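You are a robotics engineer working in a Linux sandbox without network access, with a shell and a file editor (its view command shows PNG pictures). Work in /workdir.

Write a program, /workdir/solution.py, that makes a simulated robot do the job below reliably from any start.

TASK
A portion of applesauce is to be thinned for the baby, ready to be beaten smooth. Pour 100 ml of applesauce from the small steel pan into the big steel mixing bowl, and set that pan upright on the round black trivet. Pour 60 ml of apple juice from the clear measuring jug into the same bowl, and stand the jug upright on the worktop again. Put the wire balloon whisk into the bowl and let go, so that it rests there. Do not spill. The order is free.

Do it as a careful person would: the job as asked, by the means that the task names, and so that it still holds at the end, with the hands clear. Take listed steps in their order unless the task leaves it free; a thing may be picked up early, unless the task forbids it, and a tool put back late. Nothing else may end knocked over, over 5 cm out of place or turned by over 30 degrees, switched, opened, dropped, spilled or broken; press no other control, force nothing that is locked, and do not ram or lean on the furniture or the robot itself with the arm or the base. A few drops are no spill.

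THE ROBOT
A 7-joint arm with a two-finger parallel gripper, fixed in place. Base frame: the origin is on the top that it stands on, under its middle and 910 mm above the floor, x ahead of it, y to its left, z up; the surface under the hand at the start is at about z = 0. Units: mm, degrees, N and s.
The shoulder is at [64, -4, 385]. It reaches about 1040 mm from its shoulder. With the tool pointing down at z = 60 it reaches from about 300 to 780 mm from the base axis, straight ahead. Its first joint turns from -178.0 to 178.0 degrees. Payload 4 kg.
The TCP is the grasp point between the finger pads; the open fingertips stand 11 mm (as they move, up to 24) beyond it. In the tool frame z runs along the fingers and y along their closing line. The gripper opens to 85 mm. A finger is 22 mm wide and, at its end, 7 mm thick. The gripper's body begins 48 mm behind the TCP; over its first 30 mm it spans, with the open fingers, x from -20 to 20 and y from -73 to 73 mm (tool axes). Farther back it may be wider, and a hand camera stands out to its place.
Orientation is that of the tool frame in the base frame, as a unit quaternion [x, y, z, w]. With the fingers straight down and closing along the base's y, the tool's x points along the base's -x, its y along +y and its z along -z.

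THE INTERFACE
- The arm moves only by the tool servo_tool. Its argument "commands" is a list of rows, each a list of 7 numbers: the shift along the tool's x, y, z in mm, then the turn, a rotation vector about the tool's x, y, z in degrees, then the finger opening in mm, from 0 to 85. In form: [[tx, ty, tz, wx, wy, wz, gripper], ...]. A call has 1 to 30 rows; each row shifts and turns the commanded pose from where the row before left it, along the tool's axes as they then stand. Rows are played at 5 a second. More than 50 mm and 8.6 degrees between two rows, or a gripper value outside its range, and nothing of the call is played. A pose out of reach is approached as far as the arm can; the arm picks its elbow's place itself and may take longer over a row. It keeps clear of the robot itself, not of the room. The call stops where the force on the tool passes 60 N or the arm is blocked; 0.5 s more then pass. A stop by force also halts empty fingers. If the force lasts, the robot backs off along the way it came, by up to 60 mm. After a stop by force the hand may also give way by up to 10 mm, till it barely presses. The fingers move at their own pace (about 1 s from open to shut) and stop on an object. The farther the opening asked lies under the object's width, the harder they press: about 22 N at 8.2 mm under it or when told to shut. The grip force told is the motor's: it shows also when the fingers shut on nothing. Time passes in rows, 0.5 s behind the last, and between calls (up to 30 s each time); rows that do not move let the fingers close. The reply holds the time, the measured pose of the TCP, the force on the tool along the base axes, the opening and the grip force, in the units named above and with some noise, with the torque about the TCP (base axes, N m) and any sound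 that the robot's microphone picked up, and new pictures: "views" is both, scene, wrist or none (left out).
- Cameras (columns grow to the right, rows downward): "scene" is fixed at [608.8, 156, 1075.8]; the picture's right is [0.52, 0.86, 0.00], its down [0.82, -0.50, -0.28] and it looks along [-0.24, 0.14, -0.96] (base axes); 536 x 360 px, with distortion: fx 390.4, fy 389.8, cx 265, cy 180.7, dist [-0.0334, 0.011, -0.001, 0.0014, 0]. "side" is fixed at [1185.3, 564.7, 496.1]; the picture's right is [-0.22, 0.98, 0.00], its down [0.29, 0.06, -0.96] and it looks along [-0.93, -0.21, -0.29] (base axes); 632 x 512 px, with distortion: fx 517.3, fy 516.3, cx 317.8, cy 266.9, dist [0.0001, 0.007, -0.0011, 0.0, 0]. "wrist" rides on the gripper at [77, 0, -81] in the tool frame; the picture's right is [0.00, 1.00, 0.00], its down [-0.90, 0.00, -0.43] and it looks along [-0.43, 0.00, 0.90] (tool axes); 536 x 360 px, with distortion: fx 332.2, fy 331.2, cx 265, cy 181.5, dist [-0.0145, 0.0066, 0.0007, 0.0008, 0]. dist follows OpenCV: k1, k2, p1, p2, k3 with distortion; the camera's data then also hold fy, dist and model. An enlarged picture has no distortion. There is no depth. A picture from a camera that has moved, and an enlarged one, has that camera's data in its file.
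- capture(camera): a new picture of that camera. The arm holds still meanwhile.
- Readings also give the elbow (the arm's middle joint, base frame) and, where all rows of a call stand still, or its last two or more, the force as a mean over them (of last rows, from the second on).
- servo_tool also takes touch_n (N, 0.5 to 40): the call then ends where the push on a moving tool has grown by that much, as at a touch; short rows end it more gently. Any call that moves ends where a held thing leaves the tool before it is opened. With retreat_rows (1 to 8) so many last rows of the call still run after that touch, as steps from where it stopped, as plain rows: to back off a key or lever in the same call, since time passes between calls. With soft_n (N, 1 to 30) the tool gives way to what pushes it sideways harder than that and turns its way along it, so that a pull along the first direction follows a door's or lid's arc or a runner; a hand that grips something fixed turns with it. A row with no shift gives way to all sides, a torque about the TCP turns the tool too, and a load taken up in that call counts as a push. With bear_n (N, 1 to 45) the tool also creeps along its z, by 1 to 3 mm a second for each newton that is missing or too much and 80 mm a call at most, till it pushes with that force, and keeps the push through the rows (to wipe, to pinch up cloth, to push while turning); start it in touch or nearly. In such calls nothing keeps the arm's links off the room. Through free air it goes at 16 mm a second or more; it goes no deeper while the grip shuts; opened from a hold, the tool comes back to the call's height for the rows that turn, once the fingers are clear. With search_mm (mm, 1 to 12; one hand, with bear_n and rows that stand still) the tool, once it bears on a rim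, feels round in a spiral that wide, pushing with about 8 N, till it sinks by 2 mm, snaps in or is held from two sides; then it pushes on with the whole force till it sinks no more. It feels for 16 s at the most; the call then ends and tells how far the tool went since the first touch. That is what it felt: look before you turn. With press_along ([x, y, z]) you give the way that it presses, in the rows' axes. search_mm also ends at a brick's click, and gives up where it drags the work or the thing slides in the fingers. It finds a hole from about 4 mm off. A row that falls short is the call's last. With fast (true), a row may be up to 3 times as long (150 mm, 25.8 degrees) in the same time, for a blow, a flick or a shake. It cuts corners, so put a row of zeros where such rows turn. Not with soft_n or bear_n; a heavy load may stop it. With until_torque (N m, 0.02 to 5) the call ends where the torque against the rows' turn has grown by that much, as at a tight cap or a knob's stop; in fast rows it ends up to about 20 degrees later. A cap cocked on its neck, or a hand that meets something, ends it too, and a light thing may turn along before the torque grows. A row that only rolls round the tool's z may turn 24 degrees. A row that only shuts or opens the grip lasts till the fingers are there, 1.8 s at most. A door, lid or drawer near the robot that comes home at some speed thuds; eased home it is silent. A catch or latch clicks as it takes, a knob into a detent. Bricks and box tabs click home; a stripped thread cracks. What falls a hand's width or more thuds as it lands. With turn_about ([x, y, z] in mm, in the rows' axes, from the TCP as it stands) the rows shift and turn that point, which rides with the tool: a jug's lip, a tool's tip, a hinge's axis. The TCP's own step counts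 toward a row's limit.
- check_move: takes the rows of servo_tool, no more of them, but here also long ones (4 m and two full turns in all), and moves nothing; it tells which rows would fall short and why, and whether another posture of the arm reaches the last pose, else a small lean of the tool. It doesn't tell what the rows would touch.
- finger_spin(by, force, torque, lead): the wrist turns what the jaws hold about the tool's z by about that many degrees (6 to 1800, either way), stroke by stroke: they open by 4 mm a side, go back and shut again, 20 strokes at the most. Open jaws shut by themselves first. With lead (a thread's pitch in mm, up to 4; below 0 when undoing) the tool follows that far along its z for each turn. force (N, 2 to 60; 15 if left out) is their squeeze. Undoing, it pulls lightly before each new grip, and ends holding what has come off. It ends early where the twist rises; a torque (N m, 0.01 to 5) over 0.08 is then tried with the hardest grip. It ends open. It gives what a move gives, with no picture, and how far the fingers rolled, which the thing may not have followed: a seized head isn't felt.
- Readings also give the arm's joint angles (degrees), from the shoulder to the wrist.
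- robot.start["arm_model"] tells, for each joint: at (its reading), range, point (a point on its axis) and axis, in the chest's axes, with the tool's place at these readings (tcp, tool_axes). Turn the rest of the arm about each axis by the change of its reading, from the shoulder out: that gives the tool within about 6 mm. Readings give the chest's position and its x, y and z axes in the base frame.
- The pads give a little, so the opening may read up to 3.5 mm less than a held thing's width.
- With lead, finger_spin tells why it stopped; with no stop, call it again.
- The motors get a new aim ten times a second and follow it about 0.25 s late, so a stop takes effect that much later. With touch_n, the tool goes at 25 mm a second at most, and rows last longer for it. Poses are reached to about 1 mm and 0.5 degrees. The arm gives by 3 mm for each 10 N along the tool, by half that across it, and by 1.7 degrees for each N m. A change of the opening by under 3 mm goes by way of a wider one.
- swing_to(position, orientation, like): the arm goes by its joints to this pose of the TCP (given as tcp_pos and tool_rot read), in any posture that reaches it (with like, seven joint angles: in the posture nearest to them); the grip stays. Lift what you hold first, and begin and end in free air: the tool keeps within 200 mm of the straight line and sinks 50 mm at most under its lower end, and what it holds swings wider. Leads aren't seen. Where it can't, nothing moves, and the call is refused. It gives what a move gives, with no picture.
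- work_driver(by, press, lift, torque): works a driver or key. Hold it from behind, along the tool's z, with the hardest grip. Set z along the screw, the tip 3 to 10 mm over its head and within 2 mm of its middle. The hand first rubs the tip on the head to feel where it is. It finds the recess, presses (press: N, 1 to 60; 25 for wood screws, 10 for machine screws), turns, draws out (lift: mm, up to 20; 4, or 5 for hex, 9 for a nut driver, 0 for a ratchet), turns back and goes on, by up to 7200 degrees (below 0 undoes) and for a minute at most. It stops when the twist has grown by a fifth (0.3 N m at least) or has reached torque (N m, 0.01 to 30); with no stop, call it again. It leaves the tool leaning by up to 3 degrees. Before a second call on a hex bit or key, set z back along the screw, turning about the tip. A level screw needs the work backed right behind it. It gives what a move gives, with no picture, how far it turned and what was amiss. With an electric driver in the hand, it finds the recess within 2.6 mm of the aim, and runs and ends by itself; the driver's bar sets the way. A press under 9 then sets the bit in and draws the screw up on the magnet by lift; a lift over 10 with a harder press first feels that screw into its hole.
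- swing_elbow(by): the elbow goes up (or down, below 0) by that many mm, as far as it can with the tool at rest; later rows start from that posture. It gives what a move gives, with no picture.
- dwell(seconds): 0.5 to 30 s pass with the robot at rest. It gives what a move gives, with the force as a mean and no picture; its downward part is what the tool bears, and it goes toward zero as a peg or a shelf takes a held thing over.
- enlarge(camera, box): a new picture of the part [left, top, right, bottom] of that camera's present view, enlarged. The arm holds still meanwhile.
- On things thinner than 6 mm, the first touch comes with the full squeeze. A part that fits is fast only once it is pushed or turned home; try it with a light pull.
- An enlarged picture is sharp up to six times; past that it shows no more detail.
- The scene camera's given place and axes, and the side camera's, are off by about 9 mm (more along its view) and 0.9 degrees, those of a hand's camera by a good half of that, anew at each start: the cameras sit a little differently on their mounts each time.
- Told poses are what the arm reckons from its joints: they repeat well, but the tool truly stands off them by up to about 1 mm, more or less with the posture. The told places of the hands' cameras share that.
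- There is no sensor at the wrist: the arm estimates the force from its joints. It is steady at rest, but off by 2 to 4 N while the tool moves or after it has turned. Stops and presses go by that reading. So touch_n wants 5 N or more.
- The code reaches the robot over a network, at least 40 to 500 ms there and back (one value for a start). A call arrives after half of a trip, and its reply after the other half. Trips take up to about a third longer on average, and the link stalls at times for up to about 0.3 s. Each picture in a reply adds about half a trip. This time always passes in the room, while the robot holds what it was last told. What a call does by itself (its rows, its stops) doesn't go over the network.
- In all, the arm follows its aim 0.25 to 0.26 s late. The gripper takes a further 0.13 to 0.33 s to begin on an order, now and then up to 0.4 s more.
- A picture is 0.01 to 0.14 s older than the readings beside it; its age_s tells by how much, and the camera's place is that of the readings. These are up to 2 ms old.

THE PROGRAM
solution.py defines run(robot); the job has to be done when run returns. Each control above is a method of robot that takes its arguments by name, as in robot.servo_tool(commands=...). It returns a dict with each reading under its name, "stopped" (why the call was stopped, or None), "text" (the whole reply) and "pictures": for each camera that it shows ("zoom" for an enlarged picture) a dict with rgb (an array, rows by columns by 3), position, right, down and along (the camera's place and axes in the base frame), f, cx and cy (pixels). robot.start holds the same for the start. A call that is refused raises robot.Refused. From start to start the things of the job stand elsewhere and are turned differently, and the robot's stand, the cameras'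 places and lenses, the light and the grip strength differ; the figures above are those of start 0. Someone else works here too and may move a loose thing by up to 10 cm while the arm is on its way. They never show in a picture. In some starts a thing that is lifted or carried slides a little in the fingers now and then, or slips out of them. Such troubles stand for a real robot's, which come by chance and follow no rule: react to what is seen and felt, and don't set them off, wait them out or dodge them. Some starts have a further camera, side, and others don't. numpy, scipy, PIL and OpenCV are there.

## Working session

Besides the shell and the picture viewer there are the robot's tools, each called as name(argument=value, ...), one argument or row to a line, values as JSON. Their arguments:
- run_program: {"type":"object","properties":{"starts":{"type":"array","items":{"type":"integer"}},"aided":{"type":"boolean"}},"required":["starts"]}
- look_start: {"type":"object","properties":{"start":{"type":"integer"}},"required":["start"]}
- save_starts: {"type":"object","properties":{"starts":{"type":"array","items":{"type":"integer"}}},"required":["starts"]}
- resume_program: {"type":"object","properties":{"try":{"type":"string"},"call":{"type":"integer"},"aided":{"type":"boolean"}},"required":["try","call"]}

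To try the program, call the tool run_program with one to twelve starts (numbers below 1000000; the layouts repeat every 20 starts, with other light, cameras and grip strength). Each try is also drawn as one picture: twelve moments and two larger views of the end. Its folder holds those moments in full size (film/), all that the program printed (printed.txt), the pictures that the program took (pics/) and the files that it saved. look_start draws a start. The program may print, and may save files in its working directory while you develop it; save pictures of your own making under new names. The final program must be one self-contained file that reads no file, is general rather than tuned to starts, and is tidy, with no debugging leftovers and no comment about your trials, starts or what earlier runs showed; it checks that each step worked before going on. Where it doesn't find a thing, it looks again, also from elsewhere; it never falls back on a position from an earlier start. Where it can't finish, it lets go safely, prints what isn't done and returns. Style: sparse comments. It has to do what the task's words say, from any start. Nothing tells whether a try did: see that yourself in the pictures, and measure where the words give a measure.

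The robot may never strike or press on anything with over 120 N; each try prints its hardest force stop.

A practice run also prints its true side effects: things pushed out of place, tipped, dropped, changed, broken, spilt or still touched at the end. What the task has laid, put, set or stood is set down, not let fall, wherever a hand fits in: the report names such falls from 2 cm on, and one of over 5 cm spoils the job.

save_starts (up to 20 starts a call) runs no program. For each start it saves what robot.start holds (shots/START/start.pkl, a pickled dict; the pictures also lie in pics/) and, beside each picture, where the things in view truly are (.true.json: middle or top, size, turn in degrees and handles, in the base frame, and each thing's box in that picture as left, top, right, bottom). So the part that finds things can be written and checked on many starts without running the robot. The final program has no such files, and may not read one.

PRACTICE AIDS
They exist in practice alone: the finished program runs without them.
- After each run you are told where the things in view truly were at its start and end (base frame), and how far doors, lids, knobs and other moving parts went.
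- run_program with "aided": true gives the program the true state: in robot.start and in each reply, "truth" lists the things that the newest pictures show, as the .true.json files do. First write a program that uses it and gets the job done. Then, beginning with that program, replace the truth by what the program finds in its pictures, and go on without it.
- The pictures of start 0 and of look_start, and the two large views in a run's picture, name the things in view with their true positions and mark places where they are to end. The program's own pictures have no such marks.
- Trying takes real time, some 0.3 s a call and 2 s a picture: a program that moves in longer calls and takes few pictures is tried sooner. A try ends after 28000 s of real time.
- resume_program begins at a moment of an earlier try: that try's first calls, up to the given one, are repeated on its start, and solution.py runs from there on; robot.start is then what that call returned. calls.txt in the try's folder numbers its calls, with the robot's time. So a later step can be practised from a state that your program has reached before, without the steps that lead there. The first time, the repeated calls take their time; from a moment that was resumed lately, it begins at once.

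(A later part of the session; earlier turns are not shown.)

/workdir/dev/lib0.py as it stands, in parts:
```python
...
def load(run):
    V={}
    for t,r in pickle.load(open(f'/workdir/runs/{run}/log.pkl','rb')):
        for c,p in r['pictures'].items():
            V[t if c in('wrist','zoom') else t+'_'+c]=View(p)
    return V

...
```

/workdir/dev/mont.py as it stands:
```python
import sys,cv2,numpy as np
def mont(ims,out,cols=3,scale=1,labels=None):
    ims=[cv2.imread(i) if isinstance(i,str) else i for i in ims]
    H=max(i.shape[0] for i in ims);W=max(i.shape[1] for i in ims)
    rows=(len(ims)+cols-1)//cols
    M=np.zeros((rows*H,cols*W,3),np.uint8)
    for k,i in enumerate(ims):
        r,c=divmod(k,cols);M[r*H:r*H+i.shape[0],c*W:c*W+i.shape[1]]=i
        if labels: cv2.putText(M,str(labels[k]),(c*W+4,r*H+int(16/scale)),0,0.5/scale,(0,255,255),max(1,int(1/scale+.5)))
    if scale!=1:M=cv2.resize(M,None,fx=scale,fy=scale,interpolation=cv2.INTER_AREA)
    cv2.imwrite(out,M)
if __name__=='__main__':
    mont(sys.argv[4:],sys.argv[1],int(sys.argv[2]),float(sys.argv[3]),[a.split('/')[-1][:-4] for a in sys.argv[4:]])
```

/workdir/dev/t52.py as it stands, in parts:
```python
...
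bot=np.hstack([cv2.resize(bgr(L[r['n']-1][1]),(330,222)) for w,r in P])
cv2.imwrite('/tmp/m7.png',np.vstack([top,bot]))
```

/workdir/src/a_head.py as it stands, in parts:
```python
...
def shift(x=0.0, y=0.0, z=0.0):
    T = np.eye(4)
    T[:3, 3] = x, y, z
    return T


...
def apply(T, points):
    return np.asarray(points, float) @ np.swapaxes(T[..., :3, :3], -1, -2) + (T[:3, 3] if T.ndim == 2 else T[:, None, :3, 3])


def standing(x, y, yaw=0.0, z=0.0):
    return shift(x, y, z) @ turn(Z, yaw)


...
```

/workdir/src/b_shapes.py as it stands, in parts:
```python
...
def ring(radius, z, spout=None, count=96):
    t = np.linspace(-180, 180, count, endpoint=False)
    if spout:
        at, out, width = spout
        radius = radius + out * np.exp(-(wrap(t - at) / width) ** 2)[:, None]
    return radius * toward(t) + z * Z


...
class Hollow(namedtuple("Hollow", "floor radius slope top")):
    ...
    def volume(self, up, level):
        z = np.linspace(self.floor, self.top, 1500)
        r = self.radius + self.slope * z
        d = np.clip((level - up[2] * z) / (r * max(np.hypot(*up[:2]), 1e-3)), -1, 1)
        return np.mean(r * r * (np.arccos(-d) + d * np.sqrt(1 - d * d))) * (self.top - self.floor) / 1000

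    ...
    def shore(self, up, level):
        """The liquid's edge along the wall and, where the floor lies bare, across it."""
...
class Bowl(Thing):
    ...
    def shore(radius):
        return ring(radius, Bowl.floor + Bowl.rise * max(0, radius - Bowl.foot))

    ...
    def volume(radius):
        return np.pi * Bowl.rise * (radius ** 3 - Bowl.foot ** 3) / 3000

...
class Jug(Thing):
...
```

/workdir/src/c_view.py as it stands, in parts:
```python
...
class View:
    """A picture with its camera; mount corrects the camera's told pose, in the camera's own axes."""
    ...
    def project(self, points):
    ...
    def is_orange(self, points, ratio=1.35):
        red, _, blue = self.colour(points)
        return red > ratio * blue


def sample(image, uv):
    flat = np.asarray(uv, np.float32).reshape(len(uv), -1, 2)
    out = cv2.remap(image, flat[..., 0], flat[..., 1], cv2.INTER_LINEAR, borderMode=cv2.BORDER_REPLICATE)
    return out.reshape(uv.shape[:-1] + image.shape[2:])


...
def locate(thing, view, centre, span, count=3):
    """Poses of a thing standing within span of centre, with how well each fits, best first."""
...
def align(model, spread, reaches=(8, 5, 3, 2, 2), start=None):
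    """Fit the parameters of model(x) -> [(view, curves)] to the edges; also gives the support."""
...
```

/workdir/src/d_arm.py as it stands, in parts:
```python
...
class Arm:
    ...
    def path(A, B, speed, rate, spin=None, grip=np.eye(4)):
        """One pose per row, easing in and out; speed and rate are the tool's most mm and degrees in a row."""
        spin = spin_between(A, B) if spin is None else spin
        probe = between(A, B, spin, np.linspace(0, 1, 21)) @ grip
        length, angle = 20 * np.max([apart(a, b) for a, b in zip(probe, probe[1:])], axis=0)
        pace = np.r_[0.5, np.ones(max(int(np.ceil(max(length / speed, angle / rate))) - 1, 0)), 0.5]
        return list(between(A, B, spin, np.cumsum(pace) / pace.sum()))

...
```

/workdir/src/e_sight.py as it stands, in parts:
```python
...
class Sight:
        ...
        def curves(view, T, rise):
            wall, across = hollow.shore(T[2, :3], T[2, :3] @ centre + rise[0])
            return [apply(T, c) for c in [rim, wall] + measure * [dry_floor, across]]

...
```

run_program(
  starts=[2000,2002,2003,2005,2007,2008,2012,2013,2014,2015,2017,2019],
)

```text
start 2000: the program ran to its end; ended at 414 s after 164 calls; force stops 0; side effects: none; picture: runs/027_start2000/film.png
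truly, at the start (base frame, mm): milk pan middle [447.0, 140.0, 49.0], turned -167.0 degrees; steel mixing bowl middle [310.0, 390.0, 63.0], turned -90.0 degrees; trivet top [130.0, 610.0, 18.0], turned -90.0 degrees; measuring jug middle [368.0, 717.0, 73.0], turned 52.0 degrees; main worktop top [110.0, 114.0, 0.0], turned -90.0 degrees; whisk middle [510.0, 420.0, 27.0], turned -90.0 degrees; potato masher middle [-76.0, 500.0, 29.0], turned -90.0 degrees; hand blender middle [-9.0, 279.0, 30.0], turned 112.0 degrees; trivet middle [130.0, 610.0, 9.0], turned -90.0 degrees; blender button middle [-130.0, 231.0, 58.0], slid to -0.0 (shut 0.0, open 3.0)
truly, at the end (base frame, mm): milk pan middle [109.0, 539.0, 67.0], turned -104.0 degrees; steel mixing bowl middle [310.0, 390.0, 63.0], turned -90.0 degrees; trivet top [130.0, 610.0, 18.0], turned -90.0 degrees; measuring jug middle [336.0, 645.0, 73.0], turned -108.0 degrees; main worktop top [110.0, 114.0, 0.0], turned -90.0 degrees; whisk middle [340.0, 435.0, 98.0], turned -121.0 degrees; blender rotor middle [157.0, 346.0, 32.0], turned to 0.0 degrees (shut 0.0, open 360.0)
truly, parts that move: blender button slides from 0 (shut) to 3 (open) mm: -0 at the start, -0 to -0 on the way, -0 at the end; front right burner knob turns from 0 (shut) to 245 (open) degrees: 230 at the start, 230 to 230 on the way, 230 at the end; blender rotor turns from 0 (shut) to 360 (open) degrees: 0 at the start, 0 to 0 on the way, 0 at the end; back right burner knob turns from 0 (shut) to 245 (open) degrees: 0 at the start, 0 to 0 on the way, 0 at the end; dial turns from 0 (shut) to 355 (open) degrees: 0 at the start, 0 to 0 on the way, 0 at the end
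applesauce in the bowl: 99 ml (measured)
apple juice in the bowl: 45 ml
apple juice in the bowl: 57 ml

start 2002: the program ran to its end; ended at 411 s after 156 calls; force stops 0; side effects: none; picture: runs/027_start2002/film.png
truly, at the start (base frame, mm): milk pan middle [406.0, -24.0, 49.0], turned -103.0 degrees; steel mixing bowl middle [310.0, 390.0, 63.0], turned -90.0 degrees; trivet top [130.0, 610.0, 18.0], turned -90.0 degrees; measuring jug middle [407.0, 702.0, 73.0], turned -22.0 degrees; whisk middle [510.0, 420.0, 27.0], turned -90.0 degrees; blender plug middle [220.0, 53.0, 69.0], turned 180.0 degrees
truly, at the end (base frame, mm): milk pan middle [110.0, 540.0, 67.0], turned -104.0 degrees; steel mixing bowl middle [310.0, 390.0, 63.0], turned -90.0 degrees; trivet top [130.0, 610.0, 18.0], turned -90.0 degrees; measuring jug middle [335.0, 642.0, 73.0], turned -108.0 degrees; main worktop top [110.0, 114.0, 0.0], turned -90.0 degrees; whisk middle [338.0, 435.0, 98.0], turned -121.0 degrees; blender rotor middle [157.0, 346.0, 32.0], turned to 0.0 degrees (shut 0.0, open 360.0)
truly, parts that move: front right burner knob turns from 0 (shut) to 245 (open) degrees: 230 at the start, 230 to 230 on the way, 230 at the end; blender button slides from 0 (shut) to 3 (open) mm: -0 at the start, -0 to -0 on the way, -0 at the end; blender rotor turns from 0 (shut) to 360 (open) degrees: 0 at the start, 0 to 0 on the way, 0 at the end; back right burner knob turns from 0 (shut) to 245 (open) degrees: 0 at the start, 0 to 0 on the way, 0 at the end; dial turns from 0 (shut) to 355 (open) degrees: 0 at the start, 0 to 0 on the way, 0 at the end
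applesauce in the bowl: 102 ml (measured)
apple juice in the bowl: 40 ml
apple juice in the bowl: 58 ml

start 2003: the program ran to its end; ended at 393 s after 150 calls; force stops 0; side effects: none; picture: runs/027_start2003/film.png
truly, at the start (base frame, mm): milk pan middle [457.0, -24.0, 49.0], turned -49.0 degrees; steel mixing bowl middle [310.0, 390.0, 63.0], turned -90.0 degrees; trivet top [130.0, 610.0, 18.0], turned -90.0 degrees; measuring jug middle [377.0, 716.0, 73.0], turned 4.0 degrees; main worktop top [110.0, 114.0, 0.0], turned -90.0 degrees; whisk middle [510.0, 420.0, 27.0], turned -90.0 degrees; blender rotor middle [157.0, 346.0, 32.0], turned to 0.0 degrees (shut 0.0, open 360.0)
truly, at the end (base frame, mm): milk pan middle [110.0, 540.0, 67.0], turned -104.0 degrees; steel mixing bowl middle [310.0, 390.0, 63.0], turned -90.0 degrees; trivet top [130.0, 610.0, 18.0], turned -90.0 degrees; measuring jug middle [334.0, 655.0, 73.0], turned -108.0 degrees; main worktop top [110.0, 114.0, 0.0], turned -90.0 degrees; whisk middle [329.0, 441.0, 98.0], turned -106.0 degrees; blender rotor middle [157.0, 346.0, 32.0], turned to 0.0 degrees (shut 0.0, open 360.0)
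truly, parts that move: blender rotor turns from 0 (shut) to 360 (open) degrees: 0 at the start, 0 to 0 on the way, 0 at the end; front right burner knob turns from 0 (shut) to 245 (open) degrees: 230 at the start, 230 to 230 on the way, 230 at the end; back right burner knob turns from 0 (shut) to 245 (open) degrees: 0 at the start, 0 to 0 on the way, 0 at the end; blender button slides from 0 (shut) to 3 (open) mm: -0 at the start, -0 to -0 on the way, -0 at the end; dial turns from 0 (shut) to 355 (open) degrees: 0 at the start, 0 to 0 on the way, 0 at the end
applesauce in the bowl: 102 ml (measured)
apple juice in the bowl: 41 ml
apple juice in the bowl: 59 ml

start 2005: the program ran to its end; ended at 393 s after 146 calls; force stops 0; side effects: none; picture: runs/027_start2005/film.png
truly, at the start (base frame, mm): milk pan middle [457.0, 87.0, 49.0], turned -35.0 degrees; steel mixing bowl middle [310.0, 390.0, 63.0], turned -90.0 degrees; trivet top [130.0, 610.0, 18.0], turned -90.0 degrees; measuring jug middle [487.0, 684.0, 73.0], turned 61.0 degrees; main worktop top [110.0, 114.0, 0.0], turned -90.0 degrees; whisk middle [510.0, 420.0, 27.0], turned -90.0 degrees
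truly, at the end (base frame, mm): milk pan middle [110.0, 539.0, 67.0], turned -104.0 degrees; steel mixing bowl middle [310.0, 390.0, 63.0], turned -90.0 degrees; trivet top [130.0, 610.0, 18.0], turned -90.0 degrees; measuring jug middle [327.0, 642.0, 73.0], turned 169.0 degrees; main worktop top [110.0, 114.0, 0.0], turned -90.0 degrees; whisk middle [328.0, 441.0, 98.0], turned -106.0 degrees; blender rotor middle [157.0, 346.0, 32.0], turned to 0.0 degrees (shut 0.0, open 360.0)
truly, parts that move: front right burner knob turns from 0 (shut) to 245 (open) degrees: 230 at the start, 230 to 230 on the way, 230 at the end; blender rotor turns from 0 (shut) to 360 (open) degrees: 0 at the start, 0 to 0 on the way, 0 at the end; back right burner knob turns from 0 (shut) to 245 (open) degrees: 0 at the start, 0 to 0 on the way, 0 at the end; blender button slides from 0 (shut) to 3 (open) mm: -0 at the start, -0 to -0 on the way, -0 at the end
applesauce in the bowl: 101 ml (measured)
apple juice in the bowl: 60 ml

start 2007: the program ran to its end; ended at 488 s after 166 calls; force stops 0; side effects: none; picture: runs/027_start2007/film.png
truly, at the start (base frame, mm): milk pan middle [416.0, 40.0, 49.0], turned 172.0 degrees; steel mixing bowl middle [310.0, 390.0, 63.0], turned -90.0 degrees; trivet top [130.0, 610.0, 18.0], turned -90.0 degrees; measuring jug middle [355.0, 733.0, 73.0], turned 3.0 degrees; main worktop top [110.0, 114.0, 0.0], turned -90.0 degrees; whisk middle [510.0, 420.0, 27.0], turned -90.0 degrees; potato masher middle [-76.0, 500.0, 29.0], turned -90.0 degrees; trivet middle [130.0, 610.0, 9.0], turned -90.0 degrees; hand blender middle [-9.0, 279.0, 30.0], turned 112.0 degrees; blender button middle [-130.0, 231.0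, 58.0], slid to -0.0 (shut 0.0, open 3.0)
truly, at the end (base frame, mm): milk pan middle [110.0, 539.0, 67.0], turned -104.0 degrees; steel mixing bowl middle [310.0, 390.0, 63.0], turned -90.0 degrees; trivet top [130.0, 610.0, 18.0], turned -90.0 degrees; measuring jug middle [326.0, 670.0, 73.0], turned -108.0 degrees; main worktop top [110.0, 114.0, 0.0], turned -90.0 degrees; whisk middle [336.0, 436.0, 98.0], turned -121.0 degrees
truly, parts that move: blender button slides from 0 (shut) to 3 (open) mm: -0 at the start, -0 to -0 on the way, -0 at the end; front right burner knob turns from 0 (shut) to 245 (open) degrees: 230 at the start, 230 to 230 on the way, 230 at the end; back right burner knob turns from 0 (shut) to 245 (open) degrees: 0 at the start, 0 to 0 on the way, 0 at the end; blender rotor turns from 0 (shut) to 360 (open) degrees: 0 at the start, 0 to 0 on the way, 0 at the end; dial turns from 0 (shut) to 355 (open) degrees: 0 at the start, 0 to 0 on the way, 0 at the end
applesauce in the bowl: 101 ml (measured)
apple juice in the bowl: 37 ml
apple juice in the bowl: 59 ml

start 2008: the program ran to its end; ended at 525 s after 195 calls; force stops 0; side effects: none; picture: runs/027_start2008/film.png
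truly, at the start (base frame, mm): milk pan middle [433.0, 136.0, 49.0], turned 155.0 degrees; steel mixing bowl middle [310.0, 440.0, 63.0], turned -90.0 degrees; trivet top [130.0, 660.0, 18.0], turned -90.0 degrees; measuring jug middle [504.0, 772.0, 73.0], turned -2.0 degrees; main worktop top [110.0, 164.0, 0.0], turned -90.0 degrees; whisk middle [510.0, 470.0, 27.0], turned -90.0 degrees; blender plug middle [220.0, 103.0, 69.0], turned 180.0 degrees; lid middle [250.0, -130.0, 93.0], turned -90.0 degrees
truly, at the end (base frame, mm): milk pan middle [114.0, 588.0, 67.0], turned -100.0 degrees; steel mixing bowl middle [310.0, 440.0, 63.0], turned -90.0 degrees; trivet top [130.0, 660.0, 18.0], turned -90.0 degrees; measuring jug middle [336.0, 677.0, 73.0], turned -121.0 degrees; main worktop top [110.0, 164.0, 0.0], turned -90.0 degrees; whisk middle [327.0, 491.0, 98.0], turned -106.0 degrees; blender rotor middle [158.0, 396.0, 32.0], turned to 0.0 degrees (shut 0.0, open 360.0)
truly, parts that move: blender rotor turns from 0 (shut) to 360 (open) degrees: 0 at the start, 0 to 0 on the way, 0 at the end; front right burner knob turns from 0 (shut) to 245 (open) degrees: 230 at the start, 230 to 230 on the way, 230 at the end; blender button slides from 0 (shut) to 3 (open) mm: -0 at the start, -0 to -0 on the way, -0 at the end; back right burner knob turns from 0 (shut) to 245 (open) degrees: 0 at the start, 0 to 0 on the way, 0 at the end; dial turns from 0 (shut) to 355 (open) degrees: 0 at the start, 0 to 0 on the way, 0 at the end
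applesauce in the bowl: 103 ml (measured)
apple juice in the bowl: 45 ml
apple juice in the bowl: 58 ml

start 2012: the program ran to its end; ended at 416 s after 150 calls; force stops 0; side effects: none; picture: runs/027_start2012/film.png
truly, at the start (base frame, mm): milk pan middle [452.0, 88.0, 49.0], turned -39.0 degrees; steel mixing bowl middle [310.0, 440.0, 63.0], turned -90.0 degrees; trivet top [130.0, 660.0, 18.0], turned -90.0 degrees; measuring jug middle [395.0, 745.0, 73.0], turned 36.0 degrees; main worktop top [110.0, 164.0, 0.0], turned -90.0 degrees; whisk middle [510.0, 470.0, 27.0], turned -90.0 degrees; blender rotor middle [158.0, 396.0, 32.0], turned to 0.0 degrees (shut 0.0, open 360.0); hand blender middle [-9.0, 329.0, 30.0], turned 112.0 degrees; blender button middle [-130.0, 281.0, 58.0], slid to -0.0 (shut 0.0, open 3.0)
truly, at the end (base frame, mm): milk pan middle [110.0, 590.0, 67.0], turned -104.0 degrees; steel mixing bowl middle [310.0, 440.0, 63.0], turned -90.0 degrees; trivet top [130.0, 660.0, 18.0], turned -90.0 degrees; measuring jug middle [335.0, 676.0, 73.0], turned -122.0 degrees; main worktop top [110.0, 164.0, 0.0], turned -90.0 degrees; whisk middle [337.0, 487.0, 98.0], turned -121.0 degrees; blender rotor middle [158.0, 396.0, 32.0], turned to 0.0 degrees (shut 0.0, open 360.0)
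truly, parts that move: blender rotor turns from 0 (shut) to 360 (open) degrees: 0 at the start, 0 to 0 on the way, 0 at the end; blender button slides from 0 (shut) to 3 (open) mm: -0 at the start, -0 to -0 on the way, -0 at the end; front right burner knob turns from 0 (shut) to 245 (open) degrees: 230 at the start, 230 to 230 on the way, 230 at the end; back right burner knob turns from 0 (shut) to 245 (open) degrees: 0 at the start, 0 to 0 on the way, 0 at the end; dial turns from 0 (shut) to 355 (open) degrees: 0 at the start, 0 to 0 on the way, 0 at the end
applesauce in the bowl: 103 ml (measured)
apple juice in the bowl: 39 ml
apple juice in the bowl: 61 ml

start 2013: the program ran to its end; ended at 468 s after 150 calls; force stops 0; side effects: none; picture: runs/027_start2013/film.png
truly, at the start (base frame, mm): milk pan middle [442.0, 47.0, 49.0], turned -136.0 degrees; steel mixing bowl middle [310.0, 390.0, 63.0], turned -90.0 degrees; trivet top [210.0, 641.0, 18.0], turned -96.0 degrees; measuring jug middle [424.0, 704.0, 73.0], turned -89.0 degrees; main worktop top [110.0, 114.0, 0.0], turned -90.0 degrees; whisk middle [510.0, 420.0, 27.0], turned -90.0 degrees; blender plug middle [220.0, 53.0, 69.0], turned 180.0 degrees
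truly, at the end (base frame, mm): milk pan middle [170.0, 578.0, 67.0], turned -120.0 degrees; steel mixing bowl middle [310.0, 390.0, 63.0], turned -90.0 degrees; trivet top [210.0, 641.0, 18.0], turned -96.0 degrees; measuring jug middle [402.0, 692.0, 73.0], turned -143.0 degrees; main worktop top [110.0, 114.0, 0.0], turned -90.0 degrees; whisk middle [340.0, 435.0, 98.0], turned -121.0 degrees; blender rotor middle [157.0, 346.0, 32.0], turned to 0.0 degrees (shut 0.0, open 360.0)
truly, parts that move: front right burner knob turns from 0 (shut) to 245 (open) degrees: 230 at the start, 230 to 230 on the way, 230 at the end; back right burner knob turns from 0 (shut) to 245 (open) degrees: 0 at the start, 0 to 0 on the way, 0 at the end; blender rotor turns from 0 (shut) to 360 (open) degrees: 0 at the start, 0 to 0 on the way, 0 at the end; dial turns from 0 (shut) to 355 (open) degrees: 0 at the start, 0 to 0 on the way, 0 at the end; blender button slides from 0 (shut) to 3 (open) mm: -0 at the start, -0 to -0 on the way, -0 at the end
applesauce in the bowl: 99 ml (measured)
apple juice in the bowl: 43 ml
apple juice in the bowl: 63 ml

start 2014: the program ran to its end; ended at 385 s after 150 calls; force stops 0; side effects: none; picture: runs/027_start2014/film.png
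truly, at the start (base frame, mm): milk pan middle [424.0, -30.0, 49.0], turned -67.0 degrees; steel mixing bowl middle [310.0, 390.0, 63.0], turned -90.0 degrees; trivet top [130.0, 610.0, 18.0], turned -90.0 degrees; measuring jug middle [442.0, 726.0, 73.0], turned 76.0 degrees; main worktop top [110.0, 114.0, 0.0], turned -90.0 degrees; whisk middle [510.0, 420.0, 27.0], turned -90.0 degrees; blender button middle [-130.0, 231.0, 58.0], slid to -0.0 (shut 0.0, open 3.0); hand blender middle [-9.0, 279.0, 30.0], turned 112.0 degrees; potato masher middle [-76.0, 500.0, 29.0], turned -90.0 degrees
truly, at the end (base frame, mm): milk pan middle [111.0, 542.0, 67.0], turned -104.0 degrees; steel mixing bowl middle [310.0, 390.0, 63.0], turned -90.0 degrees; trivet top [130.0, 610.0, 18.0], turned -90.0 degrees; measuring jug middle [332.0, 647.0, 73.0], turned 168.0 degrees; main worktop top [110.0, 114.0, 0.0], turned -90.0 degrees; whisk middle [326.0, 441.0, 98.0], turned -107.0 degrees
truly, parts that move: blender button slides from 0 (shut) to 3 (open) mm: -0 at the start, -0 to -0 on the way, -0 at the end; front right burner knob turns from 0 (shut) to 245 (open) degrees: 230 at the start, 230 to 230 on the way, 230 at the end; back right burner knob turns from 0 (shut) to 245 (open) degrees: 0 at the start, 0 to 0 on the way, 0 at the end; blender rotor turns from 0 (shut) to 360 (open) degrees: 0 at the start, 0 to 0 on the way, 0 at the end; dial turns from 0 (shut) to 355 (open) degrees: 0 at the start, 0 to 0 on the way, 0 at the end
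applesauce in the bowl: 100 ml (measured)
apple juice in the bowl: 47 ml
apple juice in the bowl: 63 ml

start 2015: the program ran to its end; ended at 421 s after 151 calls; force stops 0; side effects: none; picture: runs/027_start2015/film.png
truly, at the start (base frame, mm): milk pan middle [477.0, 3.0, 49.0], turned -101.0 degrees; steel mixing bowl middle [310.0, 390.0, 63.0], turned -90.0 degrees; trivet top [130.0, 610.0, 18.0], turned -90.0 degrees; measuring jug middle [379.0, 703.0, 73.0], turned 156.0 degrees; main worktop top [110.0, 114.0, 0.0], turned -90.0 degrees; whisk middle [544.0, 502.0, 27.0], turned -90.0 degrees
truly, at the end (base frame, mm): milk pan middle [113.0, 538.0, 67.0], turned -100.0 degrees; steel mixing bowl middle [310.0, 390.0, 63.0], turned -90.0 degrees; trivet top [130.0, 610.0, 18.0], turned -90.0 degrees; measuring jug middle [335.0, 630.0, 73.0], turned -120.0 degrees; main worktop top [110.0, 114.0, 0.0], turned -90.0 degrees; whisk middle [256.0, 392.0, 98.0], turned -1.0 degrees; blender rotor middle [157.0, 346.0, 32.0], turned to 0.0 degrees (shut 0.0, open 360.0)
truly, parts that move: front right burner knob turns from 0 (shut) to 245 (open) degrees: 230 at the start, 230 to 230 on the way, 230 at the end; blender rotor turns from 0 (shut) to 360 (open) degrees: 0 at the start, 0 to 0 on the way, 0 at the end; blender button slides from 0 (shut) to 3 (open) mm: -0 at the start, -0 to -0 on the way, -0 at the end; back right burner knob turns from 0 (shut) to 245 (open) degrees: 0 at the start, 0 to 0 on the way, 0 at the end; dial turns from 0 (shut) to 355 (open) degrees: 0 at the start, 0 to 0 on the way, 0 at the end
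applesauce in the bowl: 107 ml (measured)
apple juice in the bowl: 40 ml
apple juice in the bowl: 60 ml

start 2017: the program ran to its end; ended at 404 s after 150 calls; force stops 0; side effects: none; picture: runs/027_start2017/film.png
truly, at the start (base frame, mm): milk pan middle [424.0, 56.0, 49.0], turned -95.0 degrees; steel mixing bowl middle [310.0, 390.0, 63.0], turned -90.0 degrees; trivet top [130.0, 610.0, 18.0], turned -90.0 degrees; measuring jug middle [414.0, 692.0, 73.0], turned 56.0 degrees; main worktop top [110.0, 114.0, 0.0], turned -90.0 degrees; whisk middle [510.0, 420.0, 27.0], turned -90.0 degrees; potato masher middle [-76.0, 500.0, 29.0], turned -90.0 degrees; hand blender middle [-9.0, 279.0, 30.0], turned 112.0 degrees; blender button middle [-130.0, 231.0, 58.0], slid to -0.0 (shut 0.0, open 3.0); trivet middle [130.0, 610.0, 9.0], turned -90.0 degrees
truly, at the end (base frame, mm): milk pan middle [109.0, 537.0, 67.0], turned -104.0 degrees; steel mixing bowl middle [310.0, 390.0, 63.0], turned -90.0 degrees; trivet top [130.0, 610.0, 18.0], turned -90.0 degrees; measuring jug middle [338.0, 626.0, 73.0], turned -120.0 degrees; main worktop top [110.0, 114.0, 0.0], turned -90.0 degrees; whisk middle [326.0, 441.0, 98.0], turned -107.0 degrees; blender rotor middle [157.0, 346.0, 32.0], turned to 0.0 degrees (shut 0.0, open 360.0)
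truly, parts that move: blender button slides from 0 (shut) to 3 (open) mm: -0 at the start, -0 to -0 on the way, -0 at the end; front right burner knob turns from 0 (shut) to 245 (open) degrees: 230 at the start, 230 to 230 on the way, 230 at the end; back right burner knob turns from 0 (shut) to 245 (open) degrees: 0 at the start, 0 to 0 on the way, 0 at the end; blender rotor turns from 0 (shut) to 360 (open) degrees: 0 at the start, 0 to 0 on the way, 0 at the end; dial turns from 0 (shut) to 355 (open) degrees: 0 at the start, 0 to 0 on the way, 0 at the end
applesauce in the bowl: 100 ml (measured)
apple juice in the bowl: 44 ml
apple juice in the bowl: 58 ml

start 2019: the program ran to its end; ended at 479 s after 150 calls; force stops 0; side effects: none; picture: runs/027_start2019/film.png
truly, at the start (base frame, mm): milk pan middle [406.0, 128.0, 49.0], turned -65.0 degrees; steel mixing bowl middle [310.0, 440.0, 63.0], turned -90.0 degrees; trivet top [130.0, 660.0, 18.0], turned -90.0 degrees; measuring jug middle [374.0, 768.0, 73.0], turned 164.0 degrees; main worktop top [110.0, 164.0, 0.0], turned -90.0 degrees; whisk middle [510.0, 470.0, 27.0], turned -90.0 degrees; hand blender middle [-9.0, 329.0, 30.0], turned 112.0 degrees
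truly, at the end (base frame, mm): milk pan middle [113.0, 588.0, 67.0], turned -100.0 degrees; steel mixing bowl middle [310.0, 440.0, 63.0], turned -90.0 degrees; trivet top [130.0, 660.0, 18.0], turned -90.0 degrees; measuring jug middle [336.0, 695.0, 73.0], turned -109.0 degrees; main worktop top [110.0, 164.0, 0.0], turned -90.0 degrees; whisk middle [323.0, 492.0, 98.0], turned -105.0 degrees; blender rotor middle [158.0, 396.0, 32.0], turned to 0.0 degrees (shut 0.0, open 360.0)
truly, parts that move: front right burner knob turns from 0 (shut) to 245 (open) degrees: 230 at the start, 230 to 230 on the way, 230 at the end; blender button slides from 0 (shut) to 3 (open) mm: -0 at the start, -0 to -0 on the way, -0 at the end; back right burner knob turns from 0 (shut) to 245 (open) degrees: 0 at the start, 0 to 0 on the way, 0 at the end; blender rotor turns from 0 (shut) to 360 (open) degrees: 0 at the start, 0 to 0 on the way, 0 at the end; dial turns from 0 (shut) to 355 (open) degrees: 0 at the start, 0 to 0 on the way, 0 at the end
applesauce in the bowl: 102 ml (measured)
apple juice in the bowl: 49 ml
apple juice in the bowl: 62 ml
```

View /workdir/runs/027_start2005/film.png

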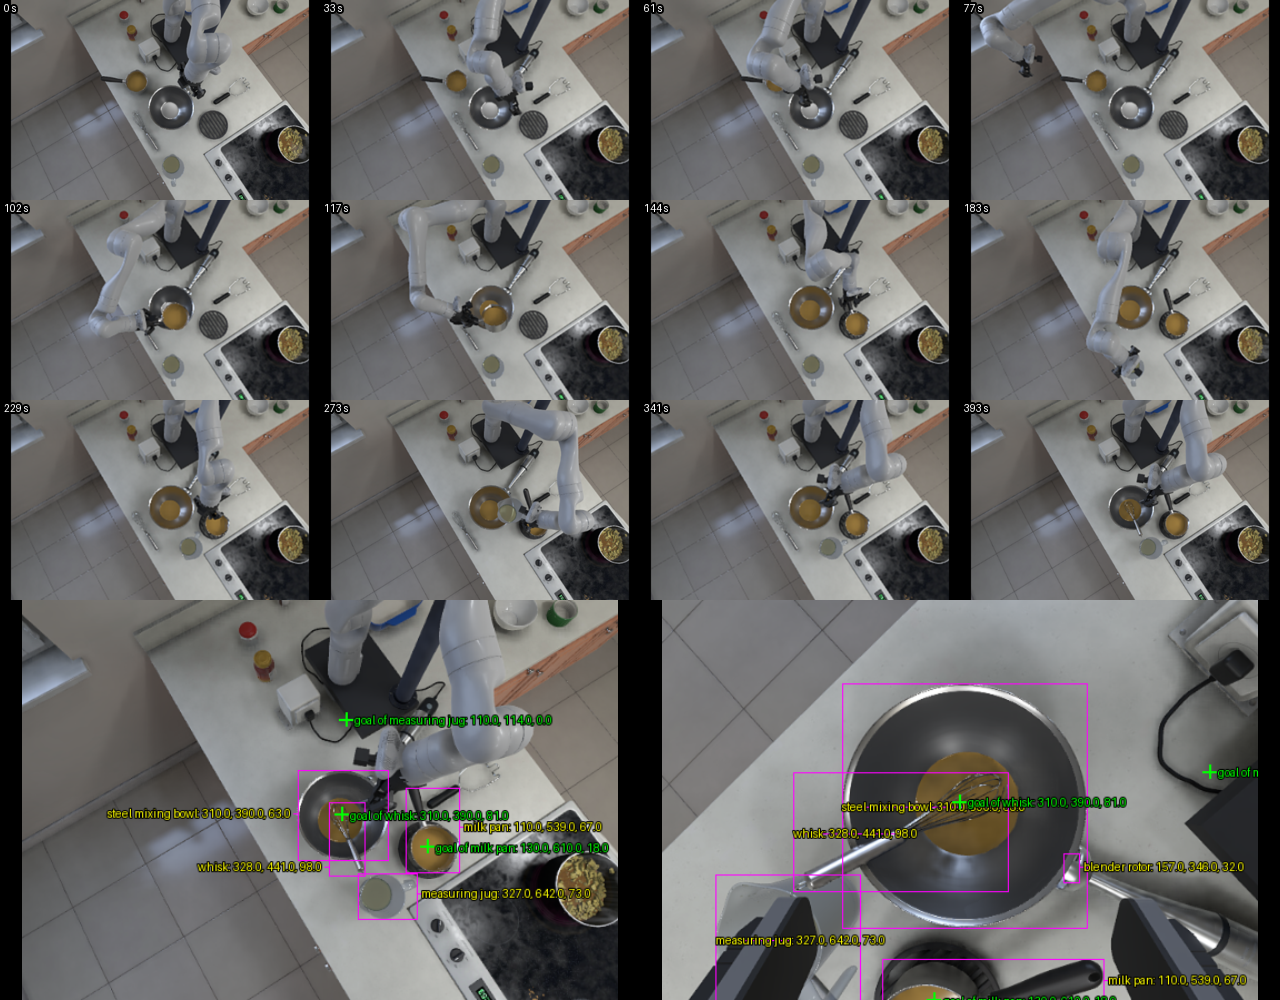

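```bash
cd /workdir; cp solution.py tmp/final_027.py; ls runs/027_start2005 runs/027_start2005/film; ls runs/027_start2005/pics | tr '\n' ' '; tail -30 runs/027_start2005/calls.txt | cut -c1-140; cat runs/027_start2005/pics/$(ls runs/027_start2005/pics | grep wrist.json | tail -1)
```

```text
runs/027_start2005:
calls.txt
film
film.png
pics
printed.txt
solution.py

runs/027_start2005/film:
00_0s.png
01_33s.png
02_61s.png
03_77s.png
04_102s.png
05_117s.png
06_144s.png
07_183s.png
08_229s.png
09_273s.png
10_341s.png
11_393s.png
000_scene.json 000_scene.png 000_side.json 000_side.png 000_wrist.json 000_wrist.png 003_wrist.json 003_wrist.png 006_wrist.json 006_wrist.png 008_wrist.json 008_wrist.png 011_wrist.json 011_wrist.png 014_wrist.json 014_wrist.png 017_wrist.json 017_wrist.png 019_wrist.json 019_wrist.png 023_wrist.json 023_wrist.png 026_wrist.json 026_wrist.png 027_scene.json 027_scene.png 031_wrist.json 031_wrist.png 034_wrist.json 034_wrist.png 039_wrist.json 039_wrist.png 043_wrist.json 043_wrist.png 044_wrist.json 044_wrist.png 046_scene.json 046_scene.png 048_wrist.json 048_wrist.png 055_wrist.json 055_wrist.png 056_scene.json 056_scene.png 057_wrist.json 057_wrist.png 058_zoom.json 058_zoom.png 059_wrist.json 059_wrist.png 063_wrist.json 063_wrist.png 064_wrist.json 064_wrist.png 065_scene.json 065_scene.png 067_wrist.json 067_wrist.png 076_wrist.json 076_wrist.png 077_wrist.json 077_wrist.png 078_scene.json 078_scene.png 080_wrist.json 080_wrist.png 082_wrist.json 082_wrist.png 085_wrist.json 085_wrist.png 089_wrist.json 089_wrist.png 091_wrist.json 091_wrist.png 106_wrist.json 106_wrist.png 108_wrist.json 108_wrist.png 112_wrist.json 112_wrist.png 114_wrist.json 114_wrist.png 119_wrist.json 119_wrist.png 122_wrist.json 122_wrist.png 123_wrist.json 123_wrist.png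 124_scene.json 124_scene.png 126_wrist.json 126_wrist.png 128_wrist.json 128_wrist.png 129_zoom.json 129_zoom.png 134_wrist.json 134_wrist.png 135_zoom.json 135_zoom.png 138_wrist.json 138_wrist.png 140_wrist.json 140_wrist.png 148_wrist.json 148_wrist.png 150_wrist.json 150_wrist.png 153_wrist.json 153_wrist.png 155_wrist.json 155_wrist.png 158_wrist.json 158_wrist.png 161_wrist.json 161_wrist.png 167_wrist.json 167_wrist.png 168_scene.json 168_scene.png 176_wrist.json 176_wrist.png 117 322.8 s servo_tool
118 325.8 s swing_to
119 327.9 s servo_tool
120 328.9 s servo_tool
121 335.6 s swing_to
122 336.6 s servo_tool
123 341.0 s swing_to
124 342.0 s servo_tool
125 346.6 s swing_to
126 347.6 s servo_tool
127 354.2 s swing_to
128 356.7 s servo_tool
129 357.7 s servo_tool
130 360.0 s servo_tool
131 360.9 s servo_tool
132 364.4 s servo_tool
133 366.5 s servo_tool
134 368.3 s servo_tool
135 371.5 s servo_tool
136 373.9 s servo_tool
137 374.9 s servo_tool
138 375.3 s capture
139 378.4 s servo_tool
140 380.8 s servo_tool
141 382.7 s servo_tool
142 385.1 s servo_tool
143 386.9 s servo_tool
144 389.7 s swing_to
145 391.9 s servo_tool
146 392.8 s servo_tool
{"position": [294.7, 363.9, 528.9], "right": [-0.6769, -0.7325, -0.0717], "down": [-0.735, 0.6778, 0.0154], "along": [0.0374, 0.0632, -0.9973], "f": 332.2, "cx": 265.0, "cy": 181.5, "fy": 331.2, "dist": [-0.0145, 0.0066, 0.0007, 0.0008, 0], "model": "radial", "age_s": 0.11}
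```

```bash
cd /workdir/dev; cat > t54.py <<'E'
from lib import *
import os
from PIL import Image
def pic(f):
    d=json.load(open(f[:-3]+'json')); d['rgb']=np.array(Image.open(f).convert('RGB')); return d
def pool(view,bowl):
    radii=np.arange(45,90,0.1)
    colours=sample(view.smooth,view.project(apply(bowl,[Bowl.shore(r) for r in radii])))
    orange=np.maximum.accumulate(colours[::-1]@(1,0,-1))[::-1]
    edge=radii[ndimage.gaussian_filter1d(orange,8,axis=0,order=1).argmin(0)]
    c=least_squares(lambda x:ring(1,1)@x-edge,np.median(edge)*Z,loss='cauchy',f_scale=.4)
    return round(Bowl.volume(c.x[2])),round(float(np.median(np.abs(c.fun))),2)
ims=[]
for d in sorted(glob.glob(f'../runs/{sys.argv[1]}_start*')):
    F=sorted(glob.glob(d+'/pics/*wrist.png')); out=[]
    s=int(d.split('start')[1])%20; b=standing(310,440 if s in (8,12,16,19) else 390)
    for f in F:
        j=json.load(open(f[:-3]+'json'))
        if j['position'][2]>490 and np.linalg.norm(np.array(j['position'])+420*np.array(j['along'])-apply(b,(0,0,110)))<35:
            v=View(pic(f)); T,fit=locate(Bowl,v,b[:3,3],60,1)[0]
            x,_=align(lambda x:[(v,Bowl.curves(v,shift(*x)@T))],[10,10,10],(4,3,2,2)); T=shift(*x)@T
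            if v.is_orange(apply(T,Bowl.shore(44))): out.append(pool(v,T))
    print(os.path.basename(d),out,[l.split(': ')[-1].strip() for l in open(d+'/printed.txt')])
    im=cv2.imread(F[-1]); cv2.putText(im,d.split('start')[1],(5,25),0,0.8,(0,255,0),2); ims.append(cv2.resize(im,(402,270)))
ims+=[ims[0]*0]*(-len(ims)%4)
cv2.imwrite('/tmp/m7.png',np.vstack([np.hstack(ims[i:i+4]) for i in range(0,len(ims),4)]))
E
python3 t54.py 027
```

```text
027_start2000 [(103, 0.21), (155, 0.26), (166, 0.22)] ['99 ml (measured)', '45 ml', '57 ml']
027_start2002 [(102, 0.15), (155, 0.15), (166, 0.17)] ['102 ml (measured)', '40 ml', '58 ml']
027_start2003 [(101, 0.17), (117, 0.18), (124, 0.34)] ['102 ml (measured)', '41 ml', '59 ml']
027_start2005 [(113, 0.17), (178, 0.2), (187, 0.15)] ['101 ml (measured)', '60 ml']
027_start2007 [(100, 0.16), (153, 0.18), (166, 0.15)] ['101 ml (measured)', '37 ml', '59 ml']
027_start2008 [(101, 0.21), (129, 0.3), (139, 0.5)] ['103 ml (measured)', '45 ml', '58 ml']
027_start2012 [(102, 0.35), (159, 0.3), (171, 0.27)] ['103 ml (measured)', '39 ml', '61 ml']
027_start2013 [(98, 0.23), (129, 0.23), (141, 0.39)] ['99 ml (measured)', '43 ml', '63 ml']
027_start2014 [(87, 0.16), (145, 0.28), (151, 0.28)] ['100 ml (measured)', '47 ml', '63 ml']
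027_start2015 [(109, 0.2), (164, 0.24), (176, 0.18)] ['107 ml (measured)', '40 ml', '60 ml']
027_start2017 [(100, 0.19), (157, 0.22), (169, 0.17)] ['100 ml (measured)', '44 ml', '58 ml']
027_start2019 [(101, 0.21), (158, 0.2), (169, 0.22)] ['102 ml (measured)', '49 ml', '62 ml']
```

View /tmp/m7.png

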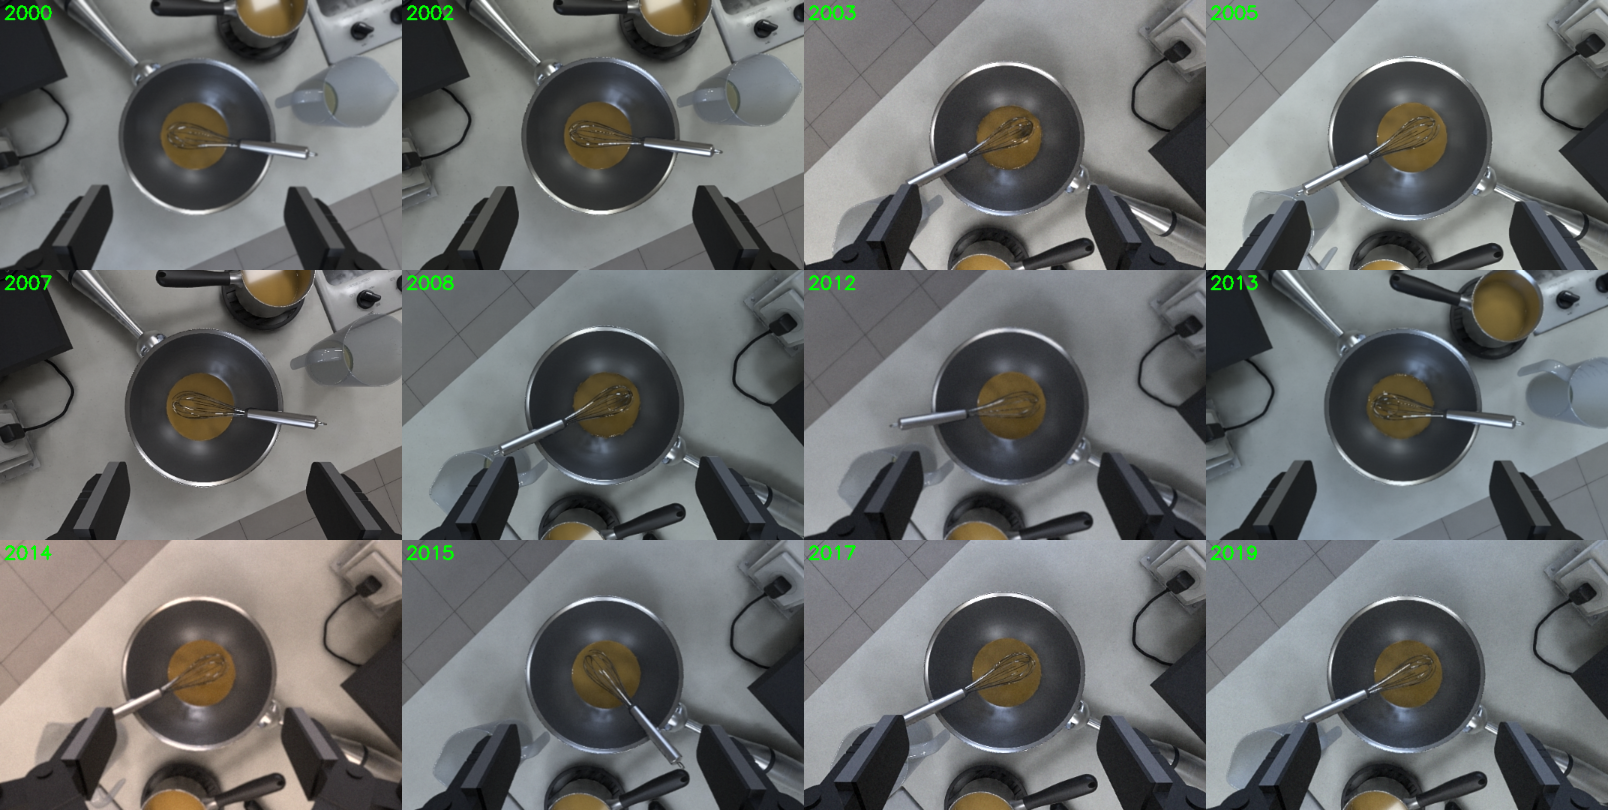

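```bash
cd /workdir/dev; cat > t55.py <<'E'
from lib import *
import os
from PIL import Image
def pic(f):
    d=json.load(open(f[:-3]+'json')); d['rgb']=np.array(Image.open(f).convert('RGB')); return d
ims=[]
for d in sorted(glob.glob(f'../runs/{sys.argv[1]}_start*')):
    F=sorted(glob.glob(d+'/pics/*wrist.png')); out=[]; B=[]
    s=int(d.split('start')[1])%20; b=standing(310,440 if s in (8,12,16,19) else 390)
    for f in F:
        j=json.load(open(f[:-3]+'json')); p,a=np.array(j['position']),np.array(j['along'])
        if p[2]>490 and np.linalg.norm(p+420*a-apply(b,(0,0,110)))<35: B.append(f)
        c=p+300*a
        if abs(c[2]-110)<8 and c[1]>b[1,3]+170 and c[0]>280:
            v=View(pic(f)); r=locate(Jug,v,c*(1,1,0),40,1)
            if not r: continue
            T=r[0][0]
            x,fit=align(lambda x:[(v,Jug.curves(v,shift(*x)@T))],[10,10,10],(8,5,3,2,2)); T=shift(*x)@T
            zs=np.arange(10,35,.25)
            def f2(z):
                x,_=align(lambda x:[(v,[apply(T@shift(x[0],x[1]),ring(47.3+.0654*x[2]+.0654*z,z+x[2]))])],[3,3,50],(3,2,2)); return z+x[2],_
            z,ft=max((f2(z) for z in (14,20,26)),key=lambda t:t[1])
            out.append((round(Jug.hollow.volume(Z,z)),round(float(fit),2)))
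    print(os.path.basename(d),out)
    v=View(pic(B[-2])); u=v.project(apply(b,(0,0,20))).astype(int); im=cv2.resize(cv2.imread(B[-2])[u[1]-65:u[1]+65,u[0]-65:u[0]+65],(390,390),interpolation=cv2.INTER_CUBIC)
    cv2.putText(im,d.split('start')[1],(5,25),0,0.8,(0,255,0),2); ims.append(im)
ims+=[ims[0]*0]*(-len(ims)%4)
cv2.imwrite('/tmp/m7.png',np.vstack([np.hstack(ims[i:i+4]) for i in range(0,len(ims),4)]))
E
python3 t55.py 027
```

```text
027_start2000 [(227, 0.79), (228, 0.79), (203, 0.58), (139, 0.7)]
027_start2002 [(186, 0.91), (197, 0.86), (194, 0.8), (135, 0.78)]
027_start2003 [(123, 0.87), (123, 0.81), (193, 0.81), (138, 0.8), (111, 0.33)]
027_start2005 [(220, 0.88), (154, 0.9), (91, 0.87), (114, 0.88), (73, 0.41)]
027_start2007 [(88, 0.93), (114, 0.89), (190, 0.85), (135, 0.88)]
027_start2008 [(179, 0.76), (132, 0.82), (223, 0.93), (196, 0.84), (134, 0.86)]
027_start2012 [(198, 0.82), (199, 0.83), (192, 0.75), (141, 0.84)]
027_start2013 [(183, 0.91), (193, 0.75), (133, 0.81)]
027_start2014 [(218, 0.84), (228, 0.72), (202, 0.65), (142, 0.84), (122, 0.32)]
027_start2015 [(193, 0.79), (192, 0.82), (191, 0.81), (134, 0.84)]
027_start2017 [(221, 0.9), (199, 0.88), (142, 0.95), (160, 0.91), (167, 0.32)]
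027_start2019 [(188, 0.85), (192, 0.82), (185, 0.86), (140, 0.79)]
```

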